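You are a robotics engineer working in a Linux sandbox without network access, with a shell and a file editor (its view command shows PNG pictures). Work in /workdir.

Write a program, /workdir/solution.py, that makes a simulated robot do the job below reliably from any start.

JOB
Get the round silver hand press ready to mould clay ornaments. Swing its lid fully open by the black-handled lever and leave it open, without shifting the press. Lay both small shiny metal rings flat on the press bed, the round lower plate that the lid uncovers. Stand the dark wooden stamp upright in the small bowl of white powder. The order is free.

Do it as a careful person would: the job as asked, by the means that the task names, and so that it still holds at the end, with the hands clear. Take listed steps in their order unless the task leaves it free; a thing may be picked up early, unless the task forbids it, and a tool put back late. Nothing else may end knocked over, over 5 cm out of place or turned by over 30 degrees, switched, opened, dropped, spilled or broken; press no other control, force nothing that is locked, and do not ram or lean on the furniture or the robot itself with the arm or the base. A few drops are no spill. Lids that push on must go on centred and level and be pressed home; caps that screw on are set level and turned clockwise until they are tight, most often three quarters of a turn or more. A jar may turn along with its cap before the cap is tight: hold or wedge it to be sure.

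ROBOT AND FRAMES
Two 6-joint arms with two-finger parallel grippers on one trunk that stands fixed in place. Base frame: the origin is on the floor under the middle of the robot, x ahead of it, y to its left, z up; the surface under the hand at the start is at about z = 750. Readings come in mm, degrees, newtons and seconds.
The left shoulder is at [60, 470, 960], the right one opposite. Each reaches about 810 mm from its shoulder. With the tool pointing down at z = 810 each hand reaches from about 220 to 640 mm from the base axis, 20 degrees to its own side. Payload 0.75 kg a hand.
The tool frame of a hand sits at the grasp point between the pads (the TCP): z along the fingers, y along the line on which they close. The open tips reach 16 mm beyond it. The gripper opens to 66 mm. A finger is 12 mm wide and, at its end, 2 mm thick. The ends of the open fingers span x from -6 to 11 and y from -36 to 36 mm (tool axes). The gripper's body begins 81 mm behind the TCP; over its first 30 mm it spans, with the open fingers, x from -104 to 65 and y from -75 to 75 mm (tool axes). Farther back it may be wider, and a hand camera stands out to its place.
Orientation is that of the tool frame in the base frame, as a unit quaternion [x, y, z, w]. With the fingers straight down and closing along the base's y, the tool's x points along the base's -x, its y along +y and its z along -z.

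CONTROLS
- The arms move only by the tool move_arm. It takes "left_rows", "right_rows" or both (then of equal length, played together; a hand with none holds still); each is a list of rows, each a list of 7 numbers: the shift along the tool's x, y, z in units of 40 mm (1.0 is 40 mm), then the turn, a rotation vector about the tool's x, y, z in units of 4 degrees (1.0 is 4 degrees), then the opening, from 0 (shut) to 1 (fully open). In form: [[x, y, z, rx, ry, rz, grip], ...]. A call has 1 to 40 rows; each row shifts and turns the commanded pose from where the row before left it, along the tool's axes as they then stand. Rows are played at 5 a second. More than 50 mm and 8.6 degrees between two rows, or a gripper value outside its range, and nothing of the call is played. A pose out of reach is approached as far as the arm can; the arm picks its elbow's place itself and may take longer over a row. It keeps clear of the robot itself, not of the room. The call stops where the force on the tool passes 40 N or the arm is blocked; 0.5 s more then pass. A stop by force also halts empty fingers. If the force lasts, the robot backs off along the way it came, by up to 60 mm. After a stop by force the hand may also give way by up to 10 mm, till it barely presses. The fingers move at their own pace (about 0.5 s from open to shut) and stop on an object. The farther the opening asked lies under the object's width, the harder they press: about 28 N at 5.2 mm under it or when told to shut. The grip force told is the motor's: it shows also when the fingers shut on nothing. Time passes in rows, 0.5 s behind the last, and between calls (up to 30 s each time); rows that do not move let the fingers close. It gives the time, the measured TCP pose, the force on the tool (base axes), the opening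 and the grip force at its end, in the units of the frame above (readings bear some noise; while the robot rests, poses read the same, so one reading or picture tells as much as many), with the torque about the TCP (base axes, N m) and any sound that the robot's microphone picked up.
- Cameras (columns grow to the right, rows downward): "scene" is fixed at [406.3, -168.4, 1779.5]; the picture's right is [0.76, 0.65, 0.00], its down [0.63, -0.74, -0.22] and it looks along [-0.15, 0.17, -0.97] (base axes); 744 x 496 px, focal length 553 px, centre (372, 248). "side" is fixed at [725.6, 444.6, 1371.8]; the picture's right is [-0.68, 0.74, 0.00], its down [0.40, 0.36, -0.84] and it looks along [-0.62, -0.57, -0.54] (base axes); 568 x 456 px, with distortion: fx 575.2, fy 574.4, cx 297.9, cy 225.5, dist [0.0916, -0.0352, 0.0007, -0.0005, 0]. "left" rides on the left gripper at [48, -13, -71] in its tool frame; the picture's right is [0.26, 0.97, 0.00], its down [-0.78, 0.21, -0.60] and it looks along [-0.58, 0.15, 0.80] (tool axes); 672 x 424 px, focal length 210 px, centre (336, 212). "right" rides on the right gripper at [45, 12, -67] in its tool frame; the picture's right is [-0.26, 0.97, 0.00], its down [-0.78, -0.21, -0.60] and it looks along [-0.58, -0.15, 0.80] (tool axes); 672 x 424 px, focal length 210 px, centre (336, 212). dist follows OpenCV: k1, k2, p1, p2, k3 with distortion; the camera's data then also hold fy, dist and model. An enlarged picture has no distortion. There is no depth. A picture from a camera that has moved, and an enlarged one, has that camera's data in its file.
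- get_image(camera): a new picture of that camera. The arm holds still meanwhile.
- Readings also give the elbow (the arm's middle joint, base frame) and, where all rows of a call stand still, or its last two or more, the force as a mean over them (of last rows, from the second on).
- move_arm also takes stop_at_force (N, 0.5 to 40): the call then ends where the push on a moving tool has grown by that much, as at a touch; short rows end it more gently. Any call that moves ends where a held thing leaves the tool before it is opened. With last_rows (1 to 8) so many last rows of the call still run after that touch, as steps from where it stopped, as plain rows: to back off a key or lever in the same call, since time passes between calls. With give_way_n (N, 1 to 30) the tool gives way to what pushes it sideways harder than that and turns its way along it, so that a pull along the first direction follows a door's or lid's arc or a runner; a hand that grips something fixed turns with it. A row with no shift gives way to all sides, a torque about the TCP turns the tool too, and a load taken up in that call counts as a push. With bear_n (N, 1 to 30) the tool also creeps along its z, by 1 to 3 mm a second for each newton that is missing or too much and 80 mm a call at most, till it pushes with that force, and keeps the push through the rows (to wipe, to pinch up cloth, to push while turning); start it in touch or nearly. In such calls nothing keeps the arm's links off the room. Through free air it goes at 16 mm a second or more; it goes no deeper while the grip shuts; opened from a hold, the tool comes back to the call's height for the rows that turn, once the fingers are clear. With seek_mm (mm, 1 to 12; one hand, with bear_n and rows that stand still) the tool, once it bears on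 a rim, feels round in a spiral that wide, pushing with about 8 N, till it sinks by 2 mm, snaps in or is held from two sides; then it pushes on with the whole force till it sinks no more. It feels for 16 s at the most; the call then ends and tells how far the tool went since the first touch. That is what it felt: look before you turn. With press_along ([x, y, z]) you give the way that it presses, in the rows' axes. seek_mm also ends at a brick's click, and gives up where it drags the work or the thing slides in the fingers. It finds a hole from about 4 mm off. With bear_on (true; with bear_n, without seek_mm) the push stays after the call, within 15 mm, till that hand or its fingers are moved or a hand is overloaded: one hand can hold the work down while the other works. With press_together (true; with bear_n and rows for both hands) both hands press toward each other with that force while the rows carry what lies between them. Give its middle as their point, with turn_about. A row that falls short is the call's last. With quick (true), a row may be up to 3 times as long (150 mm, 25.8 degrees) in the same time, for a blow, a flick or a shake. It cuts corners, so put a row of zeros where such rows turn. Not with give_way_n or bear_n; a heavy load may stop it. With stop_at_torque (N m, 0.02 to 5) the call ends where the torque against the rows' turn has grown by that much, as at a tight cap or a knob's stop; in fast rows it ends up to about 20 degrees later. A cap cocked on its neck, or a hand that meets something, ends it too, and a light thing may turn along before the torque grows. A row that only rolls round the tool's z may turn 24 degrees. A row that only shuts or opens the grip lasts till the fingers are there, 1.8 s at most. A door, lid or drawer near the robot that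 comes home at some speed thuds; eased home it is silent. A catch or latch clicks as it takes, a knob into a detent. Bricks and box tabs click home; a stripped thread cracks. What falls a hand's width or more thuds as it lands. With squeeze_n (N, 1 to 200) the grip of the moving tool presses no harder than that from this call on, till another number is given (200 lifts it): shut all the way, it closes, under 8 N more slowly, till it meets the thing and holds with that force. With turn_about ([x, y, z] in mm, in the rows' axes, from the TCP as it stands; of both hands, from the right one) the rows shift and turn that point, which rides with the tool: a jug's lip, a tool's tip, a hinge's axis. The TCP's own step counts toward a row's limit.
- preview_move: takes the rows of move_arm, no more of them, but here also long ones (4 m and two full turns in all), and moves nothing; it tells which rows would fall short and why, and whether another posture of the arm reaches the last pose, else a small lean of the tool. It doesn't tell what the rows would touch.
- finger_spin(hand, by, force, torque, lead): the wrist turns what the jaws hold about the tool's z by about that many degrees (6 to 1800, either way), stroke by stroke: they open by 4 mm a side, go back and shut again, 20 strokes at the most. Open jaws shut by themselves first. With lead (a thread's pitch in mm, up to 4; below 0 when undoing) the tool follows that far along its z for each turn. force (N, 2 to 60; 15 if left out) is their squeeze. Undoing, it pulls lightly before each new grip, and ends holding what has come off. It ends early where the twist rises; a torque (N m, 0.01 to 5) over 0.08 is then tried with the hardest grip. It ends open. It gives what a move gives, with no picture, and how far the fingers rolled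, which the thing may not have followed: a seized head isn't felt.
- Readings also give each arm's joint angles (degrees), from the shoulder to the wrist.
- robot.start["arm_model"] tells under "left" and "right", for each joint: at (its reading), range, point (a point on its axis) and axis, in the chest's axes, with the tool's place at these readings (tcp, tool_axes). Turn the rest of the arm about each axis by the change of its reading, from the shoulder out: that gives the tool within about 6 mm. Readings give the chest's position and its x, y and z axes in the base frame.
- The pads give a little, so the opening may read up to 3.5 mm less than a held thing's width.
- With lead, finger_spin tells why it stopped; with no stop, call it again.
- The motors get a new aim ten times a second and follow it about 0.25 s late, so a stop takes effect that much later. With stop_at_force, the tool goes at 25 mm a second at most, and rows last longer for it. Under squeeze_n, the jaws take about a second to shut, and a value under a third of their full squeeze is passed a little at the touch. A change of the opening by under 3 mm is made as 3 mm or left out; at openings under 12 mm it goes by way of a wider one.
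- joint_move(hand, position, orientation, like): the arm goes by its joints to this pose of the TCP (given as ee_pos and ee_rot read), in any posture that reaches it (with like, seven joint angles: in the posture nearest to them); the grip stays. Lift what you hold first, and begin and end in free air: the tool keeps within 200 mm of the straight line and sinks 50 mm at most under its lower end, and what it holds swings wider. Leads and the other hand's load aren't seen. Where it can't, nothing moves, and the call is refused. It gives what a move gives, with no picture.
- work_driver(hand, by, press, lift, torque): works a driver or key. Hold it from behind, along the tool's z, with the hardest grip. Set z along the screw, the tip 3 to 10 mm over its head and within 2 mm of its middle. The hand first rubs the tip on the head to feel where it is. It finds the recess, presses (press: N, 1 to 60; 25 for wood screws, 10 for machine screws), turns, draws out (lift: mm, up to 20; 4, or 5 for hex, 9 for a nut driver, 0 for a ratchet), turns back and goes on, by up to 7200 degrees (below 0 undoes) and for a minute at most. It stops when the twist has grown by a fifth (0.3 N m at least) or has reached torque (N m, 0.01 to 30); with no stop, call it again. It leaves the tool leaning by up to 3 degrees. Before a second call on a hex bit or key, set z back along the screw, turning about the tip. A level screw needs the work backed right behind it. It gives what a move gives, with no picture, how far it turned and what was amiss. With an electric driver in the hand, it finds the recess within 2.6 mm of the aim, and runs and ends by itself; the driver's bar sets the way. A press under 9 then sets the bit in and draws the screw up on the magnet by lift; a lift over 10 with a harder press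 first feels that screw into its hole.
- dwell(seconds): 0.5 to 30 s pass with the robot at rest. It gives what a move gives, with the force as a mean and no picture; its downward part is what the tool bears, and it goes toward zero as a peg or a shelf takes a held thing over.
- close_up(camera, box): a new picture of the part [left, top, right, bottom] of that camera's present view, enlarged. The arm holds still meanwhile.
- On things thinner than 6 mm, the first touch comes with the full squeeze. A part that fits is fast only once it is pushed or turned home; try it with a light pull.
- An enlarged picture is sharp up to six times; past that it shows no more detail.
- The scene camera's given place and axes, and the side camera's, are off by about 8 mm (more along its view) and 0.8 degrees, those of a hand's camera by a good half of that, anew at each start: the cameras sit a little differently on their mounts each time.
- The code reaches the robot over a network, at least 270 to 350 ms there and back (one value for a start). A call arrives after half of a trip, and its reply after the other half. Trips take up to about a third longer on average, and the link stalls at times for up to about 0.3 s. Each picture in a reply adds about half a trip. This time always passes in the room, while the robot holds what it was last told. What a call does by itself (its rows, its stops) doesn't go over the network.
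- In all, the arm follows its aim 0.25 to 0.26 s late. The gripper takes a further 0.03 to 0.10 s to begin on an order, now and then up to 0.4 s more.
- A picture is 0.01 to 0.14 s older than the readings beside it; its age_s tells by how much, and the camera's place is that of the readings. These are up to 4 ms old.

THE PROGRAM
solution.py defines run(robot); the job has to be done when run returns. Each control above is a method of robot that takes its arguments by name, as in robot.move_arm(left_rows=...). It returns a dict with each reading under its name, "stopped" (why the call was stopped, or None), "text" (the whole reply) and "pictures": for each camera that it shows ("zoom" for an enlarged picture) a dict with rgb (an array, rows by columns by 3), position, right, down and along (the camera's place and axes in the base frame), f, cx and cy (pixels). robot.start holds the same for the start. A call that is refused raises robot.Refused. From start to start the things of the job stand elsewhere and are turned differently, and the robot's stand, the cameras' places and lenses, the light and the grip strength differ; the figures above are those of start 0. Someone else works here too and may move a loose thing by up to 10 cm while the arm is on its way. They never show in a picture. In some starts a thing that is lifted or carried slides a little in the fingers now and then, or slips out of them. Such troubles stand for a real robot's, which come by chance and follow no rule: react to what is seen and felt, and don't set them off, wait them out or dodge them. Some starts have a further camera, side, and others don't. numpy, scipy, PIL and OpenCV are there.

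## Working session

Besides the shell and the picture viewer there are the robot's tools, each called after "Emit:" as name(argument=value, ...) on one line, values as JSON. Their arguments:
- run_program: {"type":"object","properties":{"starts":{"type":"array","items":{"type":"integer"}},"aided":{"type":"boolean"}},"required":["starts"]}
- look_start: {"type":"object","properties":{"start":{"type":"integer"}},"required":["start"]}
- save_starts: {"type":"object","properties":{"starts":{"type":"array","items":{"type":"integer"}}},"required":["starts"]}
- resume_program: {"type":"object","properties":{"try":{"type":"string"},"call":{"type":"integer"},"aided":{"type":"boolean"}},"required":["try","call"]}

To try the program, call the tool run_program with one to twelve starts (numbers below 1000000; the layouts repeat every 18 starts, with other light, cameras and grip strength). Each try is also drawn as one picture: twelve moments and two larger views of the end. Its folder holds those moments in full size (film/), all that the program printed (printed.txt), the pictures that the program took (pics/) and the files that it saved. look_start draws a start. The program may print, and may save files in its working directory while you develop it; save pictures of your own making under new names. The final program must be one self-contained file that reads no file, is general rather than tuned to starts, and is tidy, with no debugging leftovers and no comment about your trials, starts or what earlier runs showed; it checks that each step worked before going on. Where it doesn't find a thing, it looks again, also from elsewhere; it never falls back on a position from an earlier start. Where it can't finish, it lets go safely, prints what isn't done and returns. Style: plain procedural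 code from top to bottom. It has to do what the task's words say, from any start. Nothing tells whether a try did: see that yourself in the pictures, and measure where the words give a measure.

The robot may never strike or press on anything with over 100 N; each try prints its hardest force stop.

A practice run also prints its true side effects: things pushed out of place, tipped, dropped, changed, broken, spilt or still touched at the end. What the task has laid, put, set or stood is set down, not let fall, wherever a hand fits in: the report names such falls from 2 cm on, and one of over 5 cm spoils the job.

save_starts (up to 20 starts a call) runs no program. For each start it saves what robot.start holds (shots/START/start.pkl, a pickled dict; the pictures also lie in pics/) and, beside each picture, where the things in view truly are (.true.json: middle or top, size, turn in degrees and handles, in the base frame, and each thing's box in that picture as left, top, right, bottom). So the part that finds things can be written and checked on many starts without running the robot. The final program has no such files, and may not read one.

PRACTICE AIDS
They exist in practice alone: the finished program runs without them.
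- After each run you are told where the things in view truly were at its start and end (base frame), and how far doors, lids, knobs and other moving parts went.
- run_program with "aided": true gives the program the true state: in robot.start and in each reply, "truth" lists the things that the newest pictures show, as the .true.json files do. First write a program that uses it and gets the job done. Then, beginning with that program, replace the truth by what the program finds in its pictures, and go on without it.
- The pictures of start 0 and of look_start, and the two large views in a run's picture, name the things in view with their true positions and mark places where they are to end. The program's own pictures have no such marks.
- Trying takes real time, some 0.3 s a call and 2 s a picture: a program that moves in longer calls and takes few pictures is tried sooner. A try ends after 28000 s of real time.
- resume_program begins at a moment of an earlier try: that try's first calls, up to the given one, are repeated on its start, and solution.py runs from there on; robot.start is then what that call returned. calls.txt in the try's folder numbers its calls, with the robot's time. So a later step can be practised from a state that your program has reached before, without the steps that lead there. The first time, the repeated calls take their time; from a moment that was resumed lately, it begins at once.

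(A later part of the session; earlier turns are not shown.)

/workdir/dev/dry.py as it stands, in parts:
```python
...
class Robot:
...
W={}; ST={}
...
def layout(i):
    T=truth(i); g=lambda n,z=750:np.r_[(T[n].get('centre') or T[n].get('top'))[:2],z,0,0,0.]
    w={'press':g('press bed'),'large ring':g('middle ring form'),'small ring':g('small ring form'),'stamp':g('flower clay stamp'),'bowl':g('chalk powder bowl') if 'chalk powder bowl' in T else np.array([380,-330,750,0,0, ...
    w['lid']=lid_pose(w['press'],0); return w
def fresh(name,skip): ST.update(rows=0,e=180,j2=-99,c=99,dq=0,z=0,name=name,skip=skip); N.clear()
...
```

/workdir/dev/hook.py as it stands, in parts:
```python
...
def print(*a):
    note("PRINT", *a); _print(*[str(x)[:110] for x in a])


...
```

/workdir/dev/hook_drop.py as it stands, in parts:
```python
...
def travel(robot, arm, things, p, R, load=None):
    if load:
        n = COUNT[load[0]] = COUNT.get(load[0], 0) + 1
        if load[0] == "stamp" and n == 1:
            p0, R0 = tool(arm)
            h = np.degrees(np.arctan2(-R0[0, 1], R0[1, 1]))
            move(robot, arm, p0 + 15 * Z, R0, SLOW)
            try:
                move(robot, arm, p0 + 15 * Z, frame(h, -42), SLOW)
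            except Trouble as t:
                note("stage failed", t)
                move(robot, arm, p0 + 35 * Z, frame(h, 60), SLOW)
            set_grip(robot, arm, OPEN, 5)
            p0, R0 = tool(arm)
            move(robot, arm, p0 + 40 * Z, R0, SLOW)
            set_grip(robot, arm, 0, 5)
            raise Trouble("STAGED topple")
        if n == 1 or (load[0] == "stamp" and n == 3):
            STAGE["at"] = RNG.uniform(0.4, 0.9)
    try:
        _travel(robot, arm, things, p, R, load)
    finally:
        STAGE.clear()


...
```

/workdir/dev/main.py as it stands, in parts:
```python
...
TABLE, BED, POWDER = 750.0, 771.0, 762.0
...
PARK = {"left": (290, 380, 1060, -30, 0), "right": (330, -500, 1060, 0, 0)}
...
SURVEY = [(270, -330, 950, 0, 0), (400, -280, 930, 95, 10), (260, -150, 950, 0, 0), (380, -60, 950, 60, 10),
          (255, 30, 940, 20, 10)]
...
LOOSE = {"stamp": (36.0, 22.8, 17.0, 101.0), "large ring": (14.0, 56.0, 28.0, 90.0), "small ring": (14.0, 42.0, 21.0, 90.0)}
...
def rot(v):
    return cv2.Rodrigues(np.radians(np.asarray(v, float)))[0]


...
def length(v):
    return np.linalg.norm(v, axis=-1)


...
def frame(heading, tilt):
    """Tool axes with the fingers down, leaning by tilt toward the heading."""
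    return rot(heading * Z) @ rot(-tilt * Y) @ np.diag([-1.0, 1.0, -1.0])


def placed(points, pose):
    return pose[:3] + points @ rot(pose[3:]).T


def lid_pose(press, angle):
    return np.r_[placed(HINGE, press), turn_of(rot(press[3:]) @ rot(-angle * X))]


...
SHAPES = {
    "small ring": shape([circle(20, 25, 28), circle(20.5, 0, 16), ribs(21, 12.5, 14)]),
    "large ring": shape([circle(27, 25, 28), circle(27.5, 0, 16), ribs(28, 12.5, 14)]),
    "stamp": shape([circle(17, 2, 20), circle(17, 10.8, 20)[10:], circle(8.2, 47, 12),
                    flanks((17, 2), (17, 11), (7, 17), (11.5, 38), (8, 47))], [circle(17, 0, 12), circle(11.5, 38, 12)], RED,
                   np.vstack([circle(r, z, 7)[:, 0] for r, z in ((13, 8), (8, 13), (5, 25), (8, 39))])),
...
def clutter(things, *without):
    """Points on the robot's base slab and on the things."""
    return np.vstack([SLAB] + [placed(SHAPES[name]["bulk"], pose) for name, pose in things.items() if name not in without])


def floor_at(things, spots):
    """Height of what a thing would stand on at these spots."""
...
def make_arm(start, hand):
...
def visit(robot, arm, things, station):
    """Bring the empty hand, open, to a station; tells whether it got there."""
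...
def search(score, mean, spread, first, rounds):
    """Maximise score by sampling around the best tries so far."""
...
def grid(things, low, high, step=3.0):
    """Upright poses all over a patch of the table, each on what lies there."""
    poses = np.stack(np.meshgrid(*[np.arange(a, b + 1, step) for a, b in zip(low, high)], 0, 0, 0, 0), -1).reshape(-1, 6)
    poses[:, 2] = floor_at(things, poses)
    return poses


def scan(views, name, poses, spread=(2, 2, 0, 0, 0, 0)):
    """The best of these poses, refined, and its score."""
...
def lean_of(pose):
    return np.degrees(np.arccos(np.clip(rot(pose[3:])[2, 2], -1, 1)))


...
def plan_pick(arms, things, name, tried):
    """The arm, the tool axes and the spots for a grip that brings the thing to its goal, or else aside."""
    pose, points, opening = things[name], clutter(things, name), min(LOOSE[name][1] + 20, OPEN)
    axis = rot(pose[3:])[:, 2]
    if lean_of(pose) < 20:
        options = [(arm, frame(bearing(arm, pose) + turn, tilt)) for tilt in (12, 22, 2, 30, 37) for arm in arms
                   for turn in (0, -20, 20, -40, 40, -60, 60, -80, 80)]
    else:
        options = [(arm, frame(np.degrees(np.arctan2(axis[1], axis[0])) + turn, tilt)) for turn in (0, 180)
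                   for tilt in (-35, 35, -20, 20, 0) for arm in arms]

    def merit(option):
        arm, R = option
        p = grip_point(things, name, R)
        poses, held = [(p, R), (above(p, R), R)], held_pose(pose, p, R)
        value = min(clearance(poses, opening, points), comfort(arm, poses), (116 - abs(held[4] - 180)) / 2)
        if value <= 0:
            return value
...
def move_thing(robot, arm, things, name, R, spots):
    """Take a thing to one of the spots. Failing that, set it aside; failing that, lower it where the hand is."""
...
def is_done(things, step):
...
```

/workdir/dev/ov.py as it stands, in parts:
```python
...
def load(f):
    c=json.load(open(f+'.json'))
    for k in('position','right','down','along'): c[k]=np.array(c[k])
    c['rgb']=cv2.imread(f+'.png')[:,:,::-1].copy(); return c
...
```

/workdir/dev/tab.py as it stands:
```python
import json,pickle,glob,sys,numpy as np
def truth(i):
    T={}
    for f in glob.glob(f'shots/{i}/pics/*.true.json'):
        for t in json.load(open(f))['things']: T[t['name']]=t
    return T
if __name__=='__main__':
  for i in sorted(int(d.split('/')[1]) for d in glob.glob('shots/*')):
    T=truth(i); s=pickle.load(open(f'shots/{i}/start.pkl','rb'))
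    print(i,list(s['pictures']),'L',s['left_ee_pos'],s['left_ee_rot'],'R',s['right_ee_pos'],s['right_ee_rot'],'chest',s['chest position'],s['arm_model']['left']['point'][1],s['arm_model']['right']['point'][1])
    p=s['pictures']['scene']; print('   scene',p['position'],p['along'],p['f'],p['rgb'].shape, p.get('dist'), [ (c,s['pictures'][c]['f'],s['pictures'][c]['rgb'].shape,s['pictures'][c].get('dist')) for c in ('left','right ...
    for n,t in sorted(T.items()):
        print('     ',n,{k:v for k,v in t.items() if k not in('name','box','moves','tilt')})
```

```bash
cd /workdir/dev; cat > dry2.py <<'EOF'
from dry import *
import dry
rng=np.random.default_rng(int(sys.argv[1])); res=[]
for trial in range(int(sys.argv[2])):
    i=rng.integers(18); w=layout(i); w['lid']=lid_pose(w['press'],105); name=rng.choice(['stamp','stamp','small ring','large ring'])
    a=w[name][:2]; b=(w['bowl'] if name=='stamp' else w['press'])[:2]; radius,lean=LOOSE[name][2:]
    if name!='large ring': w['large ring']=np.r_[w['press'][:2]+[20,-20],BED,0,0,0]
    if name=='stamp': w['small ring']=np.r_[w['press'][:2]+[-30,20],BED,0,0,0]
    for _ in range(100):
        xy=a+(b-a)*rng.uniform()+rng.normal(size=2)*35; h=rng.uniform(0,360) if name=='stamp' else rng.uniform(90,270)
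        w[name]=np.r_[xy,TABLE+radius,rot(h*Z)@Y*lean]; body=placed(SHAPES[name]['bulk'],w[name])
        if cdist(body,clutter(w,name)).min()>4 and (floor_at(w,body)==TABLE).all() and xy[0]>215: break
    W.clear(); W.update(w); r=Robot(); left,right=arms=[make_arm(S,h) for h in('left','right')]
    fresh('',()); visit(r,right,{},PARK['right']); visit(r,left,{},PARK['left']); tried=[]; log=[]; t=time.time()
    main.print=lambda *a: log.append('!'+str(a[0])[-30:])
    for k in range(5):
        fresh(name,(name,'press')); visit(r,right,W,SURVEY[-1]); arm=right
        try:
            arm,*R=plan_pick((right,left),W,name,tried)
            if arm is left: visit(r,right,W,PARK['right'])
            move_thing(r,arm,W,name,*R); log.append('%s l%.0f'%(arm['hand'][0],lean_of(W[name])))
        except Trouble as e:
            log.append('!!'+str(e)[:30])
            if 'no hand' in str(e): break
        if arm is left: visit(r,left,W,PARK['left'])
        if is_done(W,name): break
        if name!='stamp' and lean_of(W[name])>45 and rot(W[name][3:])[0,2]>0:
            ax=rot(W[name][3:])[:,2]; W[name]=np.r_[W[name][:3]+25*ax,-W[name][3:]]
    res.append(is_done(W,name)); print('OK ' if res[-1] else 'BAD',i,name,xy,round(h),'press',w['press'][:2],'bowl',w['bowl'][:2],log,'%.0fs'%(time.time()-t),flush=True)
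print(sum(res),len(res))
EOF
(OMP_NUM_THREADS=1 timeout 550 python dry2.py 0 20 > o0.txt 2>&1 & OMP_NUM_THREADS=1 timeout 550 python dry2.py 1 20 > o1.txt 2>&1; wait); cat o0.txt o1.txt | cut -c1-210
```

```text
OK  15 small ring [319.   8.] 236 press [410.  40.] bowl [ 353. -255.] ['l l90', 'r l0'] 2s
OK  11 large ring [358. -46.] 250 press [410.  40.] bowl [ 381. -344.] ['r l0'] 2s
OK  1 large ring [259. 149.] 197 press [410.  90.] bowl [ 419. -257.] ['l l0'] 1s
OK  9 stamp [ 302. -232.] 224 press [410. -10.] bowl [ 301. -371.] ['r l101', 'r l0', 'r l0'] 2s
BAD 0 stamp [ 258. -299.] 146 press [410.  40.] bowl [ 317. -297.] ['!!no hand has the reach and the '] 0s
OK  17 stamp [ 342. -362.] 242 press [460. -10.] bowl [ 441. -247.] ['r l0'] 0s
OK  16 stamp [ 410. -458.] 226 press [410. -10.] bowl [ 394. -391.] ['r l0'] 0s
BAD 13 large ring [304. -46.] 269 press [410. -10.] bowl [ 380. -330.] ['!!no hand has the reach and the '] 0s
OK  10 large ring [380.  33.] 185 press [460.  90.] bowl [ 435. -333.] ['r l0'] 3s
OK  4 large ring [280. -84.] 258 press [410.  40.] bowl [ 381. -382.] ['r l0'] 3s
OK  3 stamp [ 340. -280.] 5 press [460. -10.] bowl [ 395. -379.] ['r l0'] 0s
OK  2 large ring [277.   0.] 222 press [410.  90.] bowl [ 316. -291.] ['r l90', 'r l0', 'l l0'] 7s
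OK  3 small ring [289.   5.] 226 press [460. -10.] bowl [ 395. -379.] ['l l90', 'r l0'] 3s
BAD 2 small ring [236.  60.] 131 press [410.  90.] bowl [ 316. -291.] ['!!no hand has the reach and the '] 0s
BAD 2 stamp [ 355. -200.] 199 press [410.  90.] bowl [ 316. -291.] ['!!no hand has the reach and the '] 0s
OK  4 small ring [281.  11.] 239 press [410.  40.] bowl [ 381. -382.] ['l l0'] 1s
OK  2 stamp [ 358. -231.] 99 press [410.  90.] bowl [ 316. -291.] ['r l0'] 0s
OK  17 small ring [332. -33.] 266 press [460. -10.] bowl [ 441. -247.] ['r l0'] 0s
OK  12 large ring [338.  51.] 249 press [460.  40.] bowl [ 366. -291.] ['r l0'] 3s
OK  2 small ring [259.  24.] 120 press [410.  90.] bowl [ 316. -291.] ['r l90', 'r l90', 'r l90', 'r l0', 'l l0'] 6s
16 20
OK  8 small ring [302. 142.] 189 press [410.  90.] bowl [ 416. -300.] ['l l90', 'l l0'] 2s
OK  1 stamp [ 434. -189.] 145 press [410.  90.] bowl [ 419. -257.] ['r l0'] 0s
/workdir/dev/dry.py:28: RuntimeWarning: invalid value encountered in arccos
  h=ST['held']; ax=R@rot(h[3:])[:,2]; foot=p+R@h[:3]; lean=np.degrees(np.arccos(ax[2]))
numpy/linalg/_linalg.py:2431: RuntimeWarning: invalid value encountered in det
  r = _umath_linalg.det(a, signature=signature)
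Traceback (most recent call last):
  File "/workdir/dev/dry2.py", line 19, in <module>
    arm,*R=plan_pick((right,left),W,name,tried)
           ~~~~~~~~~^^^^^^^^^^^^^^^^^^^^^^^^^^^
  File "/workdir/dev/main.py", line 860, in plan_pick
    value, option = first_good(options, merit)
                    ~~~~~~~~~~^^^^^^^^^^^^^^^^
  File "/workdir/dev/main.py", line 212, in first_good
    best = max(best, (merit(option), option), key=lambda pair: pair[0])
                      ~~~~~^^^^^^^^
  File "/workdir/dev/main.py", line 850, in merit
    value = min(clearance(poses, opening, points), comfort(arm, poses), (116 - abs(held[4] - 180)) / 2)
                                                   ~~~~~~~^^^^^^^^^^^^
  File "/workdir/dev/main.py", line 200, in comfort
    path = solve(arm, poses, EASY_POSTURE)
  File "/workdir/dev/main.py", line 176, in solve
    q = inverse(arm, p, R, q + offset)
  File "/workdir/dev/main.py", line 163, in inverse
    e = np.r_[p - p0, turn_of(R @ R0.T)]
                      ~~~~~~~^^^^^^^^^^
  File "/workdir/dev/main.py", line 60, in turn_of
    return Rot.from_matrix(R).as_rotvec(degrees=True)
           ~~~~~~~~~~~~~~~^^^
  File "scipy/spatial/transform/_rotation.pyx", line 1159, in scipy.spatial.transform._rotation.Rotation.from_matrix
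numpy.linalg.LinAlgError: SVD did not converge
```

```bash
cd /workdir/dev; sed -i 's/np.arccos(ax\[2\])/np.arccos(np.clip(ax[2],-1,1))/' dry.py; python - <<'EOF'
s=open('main.py').read()
a='''        options = [(arm, frame(np.degrees(np.arctan2(axis[1], axis[0])) + turn, tilt)) for turn in (0, 180)
                   for tilt in (-35, 35, -20, 20, 0) for arm in arms]'''
b='''        options = [(arm, frame(np.degrees(np.arctan2(axis[1], axis[0])) + turn, tilt)) for turn in (0, 180, -15, 15, 165, 195)
                   for tilt in (-35, 35, -20, 20, -10, 10, 0) for arm in arms]'''
assert a in s; open('main.py','w').write(s.replace(a,b))
EOF
(OMP_NUM_THREADS=1 timeout 550 python dry2.py 0 30 > o0.txt 2>&1 & OMP_NUM_THREADS=1 timeout 550 python dry2.py 1 30 > o1.txt 2>&1; wait); cat o0.txt o1.txt | grep -v "^OK" | cut -c1-210; cat o0.txt o1.txt | grep -c '!'
```

```text
BAD 2 stamp [ 355. -200.] 199 press [410.  90.] bowl [ 316. -291.] ['!!no hand has the reach and the '] 1s
29 30
BAD 13 stamp [ 239. -293.] 92 press [410. -10.] bowl [ 380. -330.] ['!!no hand has the reach and the '] 1s
BAD 1 small ring [224.  28.] 118 press [410.  90.] bowl [ 419. -257.] ['!!no hand has the reach and the '] 0s
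28 30
3
```

```bash
cd /workdir; sed -i 's/(load\[0\] == "stamp" and n == 3)/(load[0] == "stamp" and n == 2 and RNG.uniform() < 0.4)/' dev/hook_drop.py; cat dev/main.py dev/hook.py dev/hook_drop.py > solution.py; python -c "import ast;ast.parse(open('solution.py').read())"; rm -f runs/014_*/log.pkl.bak
```

```text
(no output)
```

Emit:
run_program(starts=[220,221,222,223,224,225], aided=true)

```text
start 220: the program ran to its end; ended at 777 s after 436 calls; force stops 0; side effects: none; picture: runs/015_start220/film.png
truly, at the start (base frame, mm): press lid middle [410.0, 28.0, 786.0], turned to -0.0 degrees (shut 0.0, open 105.0); small ring form middle [264.0, 23.0, 762.0], turned 50.0 degrees; press bed top [410.0, 40.0, 771.0], turned 0.0 degrees; middle ring form middle [254.0, -95.0, 762.0], turned -19.0 degrees; flower clay stamp middle [406.0, -209.0, 773.0], turned 111.0 degrees; chalk bowl top [381.0, -382.0, 754.0], turned 163.0 degrees; string lights plug middle [300.0, 685.0, 1110.0], turned 0.0 degrees; string lights lead middle [378.0, 685.0, 1170.0]; socket switch middle [300.0, 683.0, 1022.0], turned to 8.0 degrees (shut -8.0, open 8.0)
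truly, at the end (base frame, mm): press lid middle [410.0, 165.0, 887.0], turned to 105.0 degrees (shut 0.0, open 105.0); small ring form middle [378.0, 3.0, 783.0], turned 101.0 degrees; press bed top [410.0, 40.0, 771.0], turned 0.0 degrees; middle ring form middle [437.0, 39.0, 783.0], turned 133.0 degrees; flower clay stamp middle [381.0, -378.0, 786.0], turned 24.0 degrees; chalk bowl top [381.0, -382.0, 754.0], turned 163.0 degrees; chalk powder bowl middle [381.0, -382.0, 768.0], turned 163.0 degrees; wheel head middle [630.0, -475.0, 815.0], turned to 0.0 degrees (shut 0.0, open 360.0); banding wheel middle [630.0, -475.0, 773.0], turned -90.0 degrees
truly, parts that move: press lid turns from 0 (shut) to 105 (open) degrees: -0 at the start, -0 to 105 on the way, 105 at the end; socket switch turns from -8 (shut) to 8 (open) degrees: 8 at the start, 8 to 8 on the way, 8 at the end; wheel head turns from 0 (shut) to 360 (open) degrees: 0 at the start, 0 to 0 on the way, 0 at the end; left table drawer slides from 0 (shut) to 320 (open) mm: 0 at the start, 0 to 0 on the way, 0 at the end; right table drawer slides from 0 (shut) to 320 (open) mm: 0 at the start, 0 to 0 on the way, 0 at the end
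large ring: STAGED drop
small ring: STAGED drop
stamp: STAGED topple
The press is ready.

start 221: the program ran to its end; ended at 1078 s after 551 calls; force stops 0; side effects: none; picture: runs/015_start221/film.png
truly, at the start (base frame, mm): press lid middle [410.0, -22.0, 786.0], turned to -0.0 degrees (shut 0.0, open 105.0); small ring form middle [236.0, 92.0, 762.0], turned -172.0 degrees; press bed top [410.0, -10.0, 771.0], turned 0.0 degrees; middle ring form middle [262.0, -83.0, 762.0], turned -156.0 degrees; flower clay stamp middle [265.0, -317.0, 773.0], turned -154.0 degrees; chalk bowl top [385.0, -392.0, 754.0], turned -88.0 degrees; string lights lead middle [378.0, 635.0, 1170.0]; string lights plug middle [300.0, 635.0, 1110.0], turned 0.0 degrees; socket switch middle [300.0, 633.0, 1022.0], turned to 8.0 degrees (shut -8.0, open 8.0); chalk powder bowl middle [385.0, -392.0, 768.0], turned -88.0 degrees; small steel bowl middle [618.0, 398.0, 768.0], turned -90.0 degrees; tall vase middle [759.0, 538.0, 963.0], turned -90.0 degrees; hand press middle [410.0, -38.0, 771.0], turned 0.0 degrees
truly, at the end (base frame, mm): press lid middle [409.0, 115.0, 887.0], turned to 105.0 degrees (shut 0.0, open 105.0); small ring form middle [408.0, 22.0, 783.0], turned 166.0 degrees; press bed top [411.0, -10.0, 771.0], turned 1.0 degrees; middle ring form middle [414.0, -35.0, 783.0], turned -167.0 degrees; flower clay stamp middle [375.0, -389.0, 785.0], turned 135.0 degrees; chalk bowl top [380.0, -392.0, 754.0], turned -86.0 degrees; string lights plug middle [300.0, 635.0, 1110.0], turned 0.0 degrees; socket switch middle [300.0, 633.0, 1022.0], turned to 8.0 degrees (shut -8.0, open 8.0); string lights lead middle [378.0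, 635.0, 1170.0]; chalk powder bowl middle [380.0, -392.0, 768.0], turned -86.0 degrees; wheel head middle [630.0, -525.0, 815.0], turned to 0.0 degrees (shut 0.0, open 360.0); banding wheel middle [630.0, -525.0, 773.0], turned -90.0 degrees; small steel bowl middle [618.0, 398.0, 768.0], turned -90.0 degrees
truly, parts that move: press lid turns from 0 (shut) to 105 (open) degrees: -0 at the start, -0 to 105 on the way, 105 at the end; socket switch turns from -8 (shut) to 8 (open) degrees: 8 at the start, 8 to 8 on the way, 8 at the end; wheel head turns from 0 (shut) to 360 (open) degrees: 0 at the start, 0 to 0 on the way, 0 at the end; left table drawer slides from 0 (shut) to 320 (open) mm: 0 at the start, 0 to 0 on the way, 0 at the end; right table drawer slides from 0 (shut) to 320 (open) mm: 0 at the start, 0 to 0 on the way, 0 at the end
large ring: STAGED drop
small ring: STAGED drop
stamp: STAGED topple
stamp: no hand has the reach and the room to move the stamp
stamp: no hand has the reach and the room to move the stamp
stamp: no hand has the reach and the room to move the stamp
On the way: the rows must be a list of 1 to 40 entries
On the way: the rows must be a list of 1 to 40 entries
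On the way: the rows must be a list of 1 to 40 entries
On the way: the rows must be a list of 1 to 40 entries
The press is ready.

start 222: the program ran to its end; ended at 1013 s after 521 calls; force stops 0; side effects: none; picture: runs/015_start222/film.png
truly, at the start (base frame, mm): press lid middle [460.0, 28.0, 786.0], turned to -0.0 degrees (shut 0.0, open 105.0); small ring form middle [295.0, 38.0, 762.0], turned -106.0 degrees; press bed top [460.0, 40.0, 771.0], turned 0.0 degrees; middle ring form middle [331.0, -182.0, 762.0], turned -20.0 degrees; flower clay stamp middle [425.0, -249.0, 773.0], turned 94.0 degrees; chalk bowl top [385.0, -362.0, 754.0], turned -11.0 degrees; hand press middle [460.0, 12.0, 771.0], turned 0.0 degrees; chalk powder bowl middle [385.0, -362.0, 768.0], turned -11.0 degrees
truly, at the end (base frame, mm): press lid middle [460.0, 165.0, 887.0], turned to 105.0 degrees (shut 0.0, open 105.0); small ring form middle [430.0, 63.0, 783.0], turned -67.0 degrees; press bed top [461.0, 40.0, 771.0], turned 0.0 degrees; middle ring form middle [475.0, 18.0, 783.0], turned 61.0 degrees; flower clay stamp middle [383.0, -359.0, 786.0], turned -28.0 degrees; chalk bowl top [385.0, -362.0, 754.0], turned -11.0 degrees; socket switch middle [350.0, 683.0, 1022.0], turned to 8.0 degrees (shut -8.0, open 8.0); chalk powder bowl middle [385.0, -362.0, 768.0], turned -11.0 degrees; string lights lead middle [428.0, 685.0, 1170.0]; wheel head middle [680.0, -475.0, 815.0], turned to 0.0 degrees (shut 0.0, open 360.0)
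truly, parts that move: press lid turns from 0 (shut) to 105 (open) degrees: -0 at the start, -0 to 105 on the way, 105 at the end; wheel head turns from 0 (shut) to 360 (open) degrees: 0 at the start, 0 to 0 on the way, 0 at the end; right table drawer slides from 0 (shut) to 320 (open) mm: 0 at the start, 0 to 0 on the way, 0 at the end; left table drawer slides from 0 (shut) to 320 (open) mm: 0 at the start, 0 to 0 on the way, 0 at the end; socket switch turns from -8 (shut) to 8 (open) degrees: 8 at the start, 8 to 8 on the way, 8 at the end
large ring: STAGED drop
small ring: STAGED drop
stamp: STAGED topple
stamp: STAGED drop
The press is ready.

start 223: the program ran to its end; ended at 691 s after 363 calls; force stops 0; side effects: none; picture: runs/015_start223/film.png
truly, at the start (base frame, mm): press lid middle [410.0, -22.0, 786.0], turned to -0.0 degrees (shut 0.0, open 105.0); small ring form middle [286.0, -70.0, 762.0], turned -172.0 degrees; press bed top [410.0, -10.0, 771.0], turned 0.0 degrees; middle ring form middle [241.0, -163.0, 762.0], turned 128.0 degrees; flower clay stamp middle [332.0, -210.0, 773.0], turned -81.0 degrees; chalk bowl top [379.0, -338.0, 754.0], turned 52.0 degrees; hand press middle [410.0, -38.0, 771.0], turned 0.0 degrees; chalk powder bowl middle [379.0, -338.0, 768.0], turned 52.0 degrees
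truly, at the end (base frame, mm): press lid middle [409.0, 115.0, 887.0], turned to 105.0 degrees (shut 0.0, open 105.0); small ring form middle [364.0, -13.0, 783.0], turned 167.0 degrees; press bed top [411.0, -10.0, 771.0], turned 1.0 degrees; middle ring form middle [434.0, -16.0, 783.0], turned 143.0 degrees; flower clay stamp middle [371.0, -336.0, 786.0], turned 150.0 degrees; chalk bowl top [379.0, -338.0, 754.0], turned 52.0 degrees; socket switch middle [300.0, 633.0, 1022.0], turned to 8.0 degrees (shut -8.0, open 8.0); string lights lead middle [378.0, 635.0, 1170.0]; chalk powder bowl middle [379.0, -338.0, 768.0], turned 52.0 degrees; wheel head middle [630.0, -525.0, 815.0], turned to 0.0 degrees (shut 0.0, open 360.0); banding wheel middle [630.0, -525.0, 773.0], turned -90.0 degrees; small steel bowl middle [618.0, 398.0, 768.0], turned -90.0 degrees
truly, parts that move: press lid turns from 0 (shut) to 105 (open) degrees: -0 at the start, -0 to 105 on the way, 105 at the end; wheel head turns from 0 (shut) to 360 (open) degrees: 0 at the start, 0 to 0 on the way, 0 at the end; socket switch turns from -8 (shut) to 8 (open) degrees: 8 at the start, 8 to 8 on the way, 8 at the end; left table drawer slides from 0 (shut) to 320 (open) mm: 0 at the start, 0 to 0 on the way, 0 at the end
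large ring: STAGED drop
small ring: STAGED drop
stamp: STAGED topple
The press is ready.

start 224: the program ran to its end; ended at 964 s after 469 calls; force stops 0; side effects: none; picture: runs/015_start224/film.png
truly, at the start (base frame, mm): press lid middle [410.0, 78.0, 786.0], turned to -0.0 degrees (shut 0.0, open 105.0); small ring form middle [256.0, 145.0, 762.0], turned 150.0 degrees; press bed top [410.0, 90.0, 771.0], turned 0.0 degrees; middle ring form middle [276.0, -62.0, 762.0], turned -92.0 degrees; flower clay stamp middle [282.0, -199.0, 773.0], turned -30.0 degrees; chalk bowl top [416.0, -300.0, 754.0], turned -91.0 degrees; hand press middle [410.0, 62.0, 771.0], turned 0.0 degrees; chalk powder bowl middle [416.0, -300.0, 768.0], turned -91.0 degrees
truly, at the end (base frame, mm): press lid middle [410.0, 215.0, 887.0], turned to 105.0 degrees (shut 0.0, open 105.0); small ring form middle [370.0, 88.0, 783.0], turned -34.0 degrees; press bed top [411.0, 90.0, 771.0], turned 1.0 degrees; middle ring form middle [437.0, 90.0, 783.0], turned -4.0 degrees; flower clay stamp middle [413.0, -298.0, 786.0], turned -115.0 degrees; chalk bowl top [416.0, -300.0, 754.0], turned -91.0 degrees; chalk powder bowl middle [416.0, -300.0, 768.0], turned -91.0 degrees; wheel head middle [630.0, -425.0, 815.0], turned to -0.5 degrees (shut 0.0, open 360.0); banding wheel middle [630.0, -425.0, 773.0], turned -90.0 degrees; hand press middle [411.0, 62.0, 771.0], turned 1.0 degrees
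truly, parts that move: press lid turns from 0 (shut) to 105 (open) degrees: -0 at the start, -0 to 105 on the way, 105 at the end; wheel head turns from 0 (shut) to 360 (open) degrees: 0 at the start, -0.6 to 0 on the way, -0.5 at the end; right table drawer slides from 0 (shut) to 320 (open) mm: 0 at the start, 0 to 0 on the way, 0 at the end; left table drawer slides from 0 (shut) to 320 (open) mm: 0 at the start, 0 to 0 on the way, 0 at the end; socket switch turns from -8 (shut) to 8 (open) degrees: 8 at the start, 8 to 8 on the way, 8 at the end
large ring: STAGED drop
small ring: STAGED drop
stamp: STAGED topple
stamp: the bowl is no longer where it was
The press is ready.

start 225: the program ran to its end; ended at 618 s after 320 calls; force stops 0; side effects: none; picture: runs/015_start225/film.png
truly, at the start (base frame, mm): press lid middle [410.0, -22.0, 786.0], turned to -0.0 degrees (shut 0.0, open 105.0); small ring form middle [275.0, -82.0, 762.0], turned -3.0 degrees; press bed top [410.0, -10.0, 771.0], turned 0.0 degrees; middle ring form middle [236.0, -178.0, 762.0], turned -153.0 degrees; flower clay stamp middle [321.0, -226.0, 773.0], turned -112.0 degrees; chalk bowl top [301.0, -371.0, 754.0], turned 54.0 degrees; string lights plug middle [300.0, 635.0, 1110.0], turned 0.0 degrees; string lights lead middle [378.0, 635.0, 1170.0]; socket switch middle [300.0, 633.0, 1022.0], turned to 8.0 degrees (shut -8.0, open 8.0); chalk powder bowl middle [301.0, -371.0, 768.0], turned 54.0 degrees
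truly, at the end (base frame, mm): press lid middle [410.0, 115.0, 887.0], turned to 105.0 degrees (shut 0.0, open 105.0); small ring form middle [367.0, 5.0, 783.0], turned -7.0 degrees; press bed top [411.0, -10.0, 771.0], turned 0.0 degrees; middle ring form middle [387.0, -52.0, 783.0], turned 141.0 degrees; flower clay stamp middle [299.0, -368.0, 786.0], turned -10.0 degrees; chalk bowl top [301.0, -371.0, 754.0], turned 54.0 degrees; string lights plug middle [300.0, 635.0, 1110.0], turned 0.0 degrees; socket switch middle [300.0, 633.0, 1022.0], turned to 8.0 degrees (shut -8.0, open 8.0); string lights lead middle [378.0, 635.0, 1170.0]; chalk powder bowl middle [301.0, -371.0, 768.0], turned 54.0 degrees; wheel head middle [630.0, -525.0, 815.0], turned to 0.0 degrees (shut 0.0, open 360.0); right table drawer middle [420.0, -510.0, 646.0], slid to 0.0 (shut 0.0, open 320.0); banding wheel middle [630.0, -525.0, 773.0], turned -90.0 degrees; small steel bowl middle [618.0, 398.0, 768.0], turned -90.0 degrees
truly, parts that move: press lid turns from 0 (shut) to 105 (open) degrees: -0 at the start, -0 to 105 on the way, 105 at the end; socket switch turns from -8 (shut) to 8 (open) degrees: 8 at the start, 8 to 8 on the way, 8 at the end; wheel head turns from 0 (shut) to 360 (open) degrees: 0 at the start, 0 to 0 on the way, 0 at the end; right table drawer slides from 0 (shut) to 320 (open) mm: 0 at the start, 0 to 0 on the way, 0 at the end; left table drawer slides from 0 (shut) to 320 (open) mm: 0 at the start, 0 to 0 on the way, 0 at the end
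large ring: STAGED drop
small ring: STAGED drop
stamp: STAGED topple
stamp: STAGED drop
The press is ready.
```

```bash
cd /workdir; for r in 221 224; do echo "== $r"; awk '/STAGED topple/{f=1} f' runs/015_start$r/notes.txt | grep -vE "^   (press|bowl|large|small)|survey|STEP" | sed 's/flower clay //; s/ ring form//g; s/  */ /g' | cut -c1-150 | head -48; done
```

```text
== 221
PRINT stamp: STAGED topple
 pic 50 right stamp ([290.0, -295.0, 764.0], 101)
 stamp [ 272.1 -294.3 770.3 10.8 100.1 0. ] 0.52
stamp plan right 1.97 158.86 35.00 [ 387.5 -388.8 762. ]
stamp seen [-1.1 0.7 0. 0. 0. 0. ] 0.64
stamp miss [-0.6 1.7 1.1]
stamp opening 21.60
stamp put [ 387.5 -388.8 762. ] 13.92 1.81
 pic 57 right stamp ([375.0, -390.0, 825.0], 30)
bowl seen [0.7 0.2 0. 0. 0. 0. ] 0.61
stamp held [-30.2 0. 22. 0. 113.6 0. ] [ 8.3 2.3 4.2 0. 20.3 0. ] 0.45 21.60
stamp down [1.1 0.4 1. ]
 pic 59 right stamp ([383.0, -388.0, 782.0], 29)
 pic 60 right stamp ([365.0, -399.0, 773.0], 95)
 stamp [ 385.1 -385.4 780.6 71. -83.9 0. ] 0.59
PRINT stamp: no hand has the reach and the room to move the stamp
 stamp [ 388. -390.9 768.9 22.8 -69.3 0. ] 0.58
PRINT stamp: no hand has the reach and the room to move the stamp
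 stamp [ 383.4 -383.7 783.2 76. -78.4 0. ] 0.58
PRINT stamp: no hand has the reach and the room to move the stamp
 stamp [ 393.8 -393.2 759.8 23.2 -68.2 0. ] 0.59
stamp plan right 3.00 33.76 -35.00 [ 270 -100 750]
 pic 84 right stamp ([365.0, -399.0, 773.0], 96)
stamp seen [-3.7 4.3 0. 0. 0. 0. ] 0.48
stamp miss [ 0.3 -0.8 0.8]
stamp opening 19.50
stamp put [ 270 -100 750] 215.40 3
 pic 85 right stamp ([296.0, -77.0, 787.0], 121); chalk powder bowl ([380.0, -392.0, 768.0], 0)
stamp held [-34.8 0. 3.4 0. 73.5 0. ] [ 3.9 -1.4 1.7 0. -2.1 0. ] 0.61 19.50
stamp down [1.6 1.5 4.5]
 pic 86 right stamp ([291.0, -84.0, 769.0], 120)
PRINT On the way: the rows must be a list of 1 to 40 entries
PRINT On the way: the rows must be a list of 1 to 40 entries
PRINT On the way: the rows must be a list of 1 to 40 entries
PRINT On the way: the rows must be a list of 1 to 40 entries
 pic 87 right stamp ([288.0, -79.0, 764.0], 100)
 stamp [271.5 -91.4 768.4 -49.7 85.5 0. ] 0.51
 stamp [270.9 -91.2 768.5 -48.9 85.7 0. ] 0.51
stamp plan right 3.00 29.70 -20.00 [ 270 -100 750]
stamp seen [-0.7 -0.7 0. 0. 0. 0. ] 0.56
stamp miss [-0.8 -0.2 0.9]
stamp opening 20.60
stamp put [ 270 -100 750] 85.40 3
 pic 96 right stamp ([271.0, -88.0, 796.0], 32)
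stamp held [ 33.8 0. 14.1 0. 258.3 0. ] [-1.4 -0.5 1.7 0. 1.2 0. ] 0.67 20.60
stamp down [1.4 0.1 2.1]
 pic 97 right stamp ([270.0, -89.0, 779.0], 32)
 pic 98 right stamp ([267.0, -105.0, 773.0], 0)
== 224
PRINT stamp: STAGED topple
 pic 65 right stamp ([295.0, -183.0, 764.0], 101)
 stamp [ 286.8 -198.6 767.2 -77.2 60.4 0. ] 0.51
stamp plan right 7.48 51.98 -35.00 [ 421.2 -296.2 762. ]
stamp seen [-0.8 -0.3 0. 0. 0. 0. ] 0.60
stamp miss [ 1.6 -0.1 0.7]
stamp opening 21.30
stamp put [ 421.2 -296.2 762. ] 0.67 7.62
 pic 72 right stamp ([421.0, -295.0, 822.0], 18)
bowl seen [116.6 -83. 0. 0. 0. 0. ] 0.54
stamp put [ 537.8 -379.2 762. ] -14.24 7.62
 pic 73 right stamp ([534.0, -374.0, 822.0], 25)
bowl seen [ 80.2 116.1 0. 0. 0. 0. ] 0.49
 pic 74 right stamp ([532.0, -373.0, 870.0], 25)
bowl seen [111.4 111.2 0. 0. 0. 0. ] 0.46
PRINT stamp: the bowl is no longer where it was
stamp put [ 310 -100 750] 30.91 7.62
 pic 75 right stamp ([311.0, -95.0, 795.0], 23)
stamp held [ 32.3 0. 26.6 0. 242.8 0. ] [ 0.7 -0.2 0.3 0. -5.1 0. ] 0.59 21.30
stamp down [1.4 0.4 2.1]
 pic 76 right stamp ([310.0, -97.0, 777.0], 25)
 pic 77 right stamp ([302.0, -99.0, 773.0], 0)
 stamp [306.3 -99.5 750. 0. 0. 0. ] 0.60
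stamp plan right 10.00 76.34 12.00 [ 420.2 -297. 762. ]
stamp seen [-0.5 1.9 0. 0. 0. 0. ] 0.58
stamp miss [-0.7 0.7 0.7]
stamp opening 18.00
stamp put [ 420.2 -297. 762. ] 25.63 10.00
 pic 84 right stamp ([416.0, -298.0, 821.0], 0)
bowl seen [-3.1 -3.3 0. 0. 0. 0. ] 0.65
stamp held [ 9.1 0. 35.6 0. 192.2 0. ] [-0.9 -0.1 1.7 0. 0.7 0. ] 0.69 18.00
stamp down [-0.4 1.4 0.6]
 pic 86 right stamp ([413.0, -297.0, 787.0], 1)
 pic 87 right stamp ([413.0, -298.0, 786.0], 1)
 stamp [ 417.9 -296.9 762. 0. 0. 0. ] 0.65
PRINT The press is ready.
```

```bash
cd /workdir; python - <<'EOF'
import pickle,sys
sys.path.insert(0,'dev')
from main import *
np.set_printoptions(precision=0,suppress=True)
L=pickle.load(open('runs/015_start224/log.pkl','rb')); last=None
for i,(v,T,(p,R)) in enumerate(L):
    if 'wheel head' in T:
        w=T['wheel head'].get('now')
        if w!=last: print(i,v['arm']['hand'],p,R[:,2].round(2)*100,T['wheel head']); last=w
        seen=i
    if 40<i<75: print('   ',i,v['arm']['hand'],p,R[:,2]*100,'wheel' if 'wheel head' in T else '')
for k,t in L[12][1].items(): print(k,{a:b for a,b in t.items() if a in('centre','size','top')})
EOF
```

```text
0 left [271. 201. 949.] [   0.    0. -100.] {'name': 'wheel head', 'centre': [630.0, -425.0, 815.0], 'handles': [[530.0, -425.0, 815.0]], 'moves': 'turns', 'axis': [0.0, 0.0, 1.0], 'pivot': [630.0, -425.0, 809.0], 'now': 0.0, 'shut_open': [0.0, 360.0]}
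    41 right [243.  -1. 961.] [ 41.  58. -71.] 
    42 left [257. 145. 827.] [   3.   -3. -100.] wheel
    43 right [ 271. -330.  951.] [   0.    1. -100.] wheel
    44 right [ 400. -279.  930.] [ -2.  18. -98.] wheel
    45 right [ 261. -150.  951.] [   1.    0. -100.] 
    46 right [378. -59. 950.] [  9.  15. -99.] 
    47 right [253.  31. 941.] [ 17.   5. -98.] 
    48 right [242.  -2. 961.] [ 40.  58. -71.] 
    49 right [270. -43. 904.] [ 18.  14. -97.] 
    50 right [ 387. -132.  952.] [ 24. -14. -96.] wheel
    51 right [ 283. -292.  926.] [ 44.  -5. -90.] wheel
    52 right [ 299. -111.  910.] [ 23.  10. -97.] 
    53 right [ 383. -153.  956.] [ 17. -23. -96.] wheel
    54 right [ 314. -271.  910.] [ 35. -16. -92.] wheel
    55 left [315. 116. 829.] [ 17.  -3. -99.] wheel
    56 left [375.  89. 802.] [ 31. -15. -94.] wheel
    57 left [378.  87. 790.] [ 40. -19. -90.] wheel
    58 right [ 271. -332.  951.] [   0.    0. -100.] wheel
    59 right [ 399. -279.  930.] [ -2.  18. -98.] wheel
    60 right [ 261. -150.  952.] [   1.   -1. -100.] 
    61 right [378. -59. 951.] [  8.  15. -99.] 
    62 right [254.  30. 940.] [ 17.   6. -98.] 
    63 right [241.  -0. 961.] [ 40.  58. -71.] 
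    64 right [ 283. -203.  833.] [ 14.  17. -98.] wheel
    65 right [ 270. -332.  950.] [   0.    1. -100.] wheel
    66 right [ 399. -280.  934.] [ -1.  18. -98.] wheel
    67 right [ 262. -152.  955.] [   2.    0. -100.] 
    68 right [380. -59. 953.] [  9.  15. -98.] 
    69 right [255.  29. 942.] [ 17.   6. -98.] 
    70 right [242.  -1. 963.] [ 41.  58. -70.] 
    71 right [ 324. -151.  829.] [-35. -45. -82.] wheel
    72 right [ 422. -294.  844.] [ 74.   2. -67.] wheel
73 right [ 536. -373.  843.] [ 72. -16. -68.] {'name': 'wheel head', 'centre': [630.0, -425.0, 815.0], 'handles': [[530.0, -424.0, 815.0]], 'moves': 'turns', 'axis': [0.0, 0.0, 1.0], 'pivot': [630.0, -425.0, 809.0], 'now': -0.6, 'shut_open': [0.0, 360.0]}
    73 right [ 536. -373.  843.] [ 72. -16. -68.] wheel
74 right [ 535. -372.  891.] [ 71. -15. -68.] {'name': 'wheel head', 'centre': [630.0, -425.0, 815.0], 'handles': [[530.0, -424.0, 815.0]], 'moves': 'turns', 'axis': [0.0, 0.0, 1.0], 'pivot': [630.0, -425.0, 809.0], 'now': -0.5, 'shut_open': [0.0, 360.0]}
    74 right [ 535. -372.  891.] [ 71. -15. -68.] wheel
press lid {'centre': [410.0, 78.0, 786.0]}
small ring form {'centre': [256.0, 145.0, 762.0], 'size': [42.0, 42.0, 25.0]}
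press bed {'top': [410.0, 90.0, 771.0], 'size': [110.0, 110.0]}
middle ring form {'centre': [276.0, -62.0, 762.0], 'size': [56.0, 56.0, 25.0]}
flower clay stamp {'centre': [282.0, -199.0, 773.0], 'size': [34.0, 34.0, 47.0]}
chalk bowl {'top': [416.0, -300.0, 754.0], 'size': [65.0, 65.0]}
chalk powder bowl {'centre': [416.0, -300.0, 768.0], 'size': [108.0, 105.0, 37.0]}
hand press {'centre': [410.0, 62.0, 771.0], 'size': [164.0, 264.0, 42.0]}
newspaper sheet {'centre': [625.0, -145.0, 750.0]}
wheel head {'centre': [630.0, -425.0, 815.0]}
banding wheel {'centre': [630.0, -425.0, 773.0], 'size': [140.0, 140.0, 46.0]}
```

```bash
cd /workdir/dev; cat > bowl2.py <<'EOF'
import sys,pickle,glob,re; sys.path.insert(0,'/workdir/dev')
from main import *
np.set_printoptions(precision=1,suppress=True,linewidth=220)
rng=np.random.default_rng(0)
for run in sorted(glob.glob('/workdir/runs/013_*'))+sorted(glob.glob('/workdir/runs/015_*')):
    lines=open(run+'/notes.txt').read().split('\n'); L=pickle.load(open(run+'/log.pkl','rb')); bowl=None
    for k,l in enumerate(lines):
        if l.startswith('   bowl'): bowl=np.array(re.findall(r'\[([^]]*)\]',l)[0].split(),float)
        if l.startswith('stamp put') and re.search(r' 76[12]\. *\]',l) and lines[k+1].startswith('  pic'):
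            i=int(lines[k+1].split()[1]); v,T,(p,R)=L[i]
            if length(p[:2]-bowl[:2])>60: continue
            near=grid({},(-12,-12),(12,12))*[1,1,0,0,0,0]
            pose,val=scan([v],'bowl',bowl+near); f=[]
            for _ in range(12):
                a=rng.uniform(0,7); f.append(scan([v],'bowl',bowl+near+np.r_[np.cos(a),np.sin(a),0,0,0,0]*rng.uniform(35,100))[1])
            t=T.get('chalk powder bowl',{}).get('centre',[0,0]); s=T['flower clay stamp']
            print(run[-12:],'tilt %.0f'%np.degrees(np.arcsin(-R[2,0])),(pose-bowl)[:2],'%.2f'%val,'false',np.sort(f)[-3:]*100,'true bowl - stamp',np.array(t[:2])-s['centre'][:2],s['tilt'])
EOF
python bowl2.py
```

```text
013_start203 tilt 12 [0.  1.2] 0.80 false [18.2 19.6 20. ] true bowl - stamp [ 3. -4.] 0
013_start204 tilt 13 [-0.8 -0.9] 0.73 false [15.2 20.2 23.3] true bowl - stamp [ 2. -4.] 3
013_start208 tilt 13 [-0.2 -0.8] 0.74 false [30.  33.8 36.2] true bowl - stamp [ 5. -8.] 1
013_start209 tilt 12 [ 0.3 -1.1] 0.72 false [20.8 24.2 24.2] true bowl - stamp [ 2. -3.] 1
013_start210 tilt 12 [-1.5 -6.1] 0.74 false [36.3 36.5 40.6] true bowl - stamp [ 3. -6.] 0
013_start211 tilt 12 [ 1.1 -1.5] 0.72 false [18.6 19.9 21.2] true bowl - stamp [ 4. -5.] 1
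013_start212 tilt 12 [-0.3 -0.2] 0.64 false [18.9 23.  23.1] true bowl - stamp [ 5. -2.] 1
013_start213 tilt 12 [-1.1 -2.2] 0.65 false [18.2 22.3 22.8] true bowl - stamp [ 3. -4.] 1
013_start214 tilt 12 [-2.   0.2] 0.66 false [21.9 25.5 35.2] true bowl - stamp [ 1. -3.] 0
013_start215 tilt 12 [2.2 0.8] 0.62 false [20.7 21.7 32.1] true bowl - stamp [2. 1.] 3
013_start216 tilt 13 [-4. -3.] 0.70 false [19.7 23.  24.9] true bowl - stamp [ 2. -4.] 1
s/013_start3 tilt 12 [-0.4 -0.7] 0.73 false [24.1 24.3 25.7] true bowl - stamp [ 1. -4.] 1
015_start220 tilt 12 [-1.2 -1.7] 0.59 false [26.8 31.1 32.6] true bowl - stamp [ 3. -3.] 1
015_start221 tilt -39 [ 0.5 -3.8] 0.61 false [19.7 20.2 23.4] true bowl - stamp [10. -2.] 30
015_start221 tilt 12 [ 0.  -0.7] 0.80 false [20.  29.2 35.7] true bowl - stamp [ 4. -4.] 1
015_start222 tilt 12 [ 0.3 -0.5] 0.72 false [20.5 26.6 29.3] true bowl - stamp [ 4. -6.] 1
015_start223 tilt 48 [ 0.7 -1.8] 0.56 false [27.1 35.6 35.7] true bowl - stamp [-6. -3.] 19
015_start224 tilt 48 [-1.2 -4.6] 0.49 false [31.7 32.8 33. ] true bowl - stamp [-5. -5.] 18
015_start224 tilt 12 [-3.1 -3.2] 0.65 false [20.9 25.6 33.1] true bowl - stamp [ 0. -2.] 0
015_start225 tilt 49 [-1.5  0.6] 0.61 false [35.  35.  36.5] true bowl - stamp [-7.  0.] 17
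```

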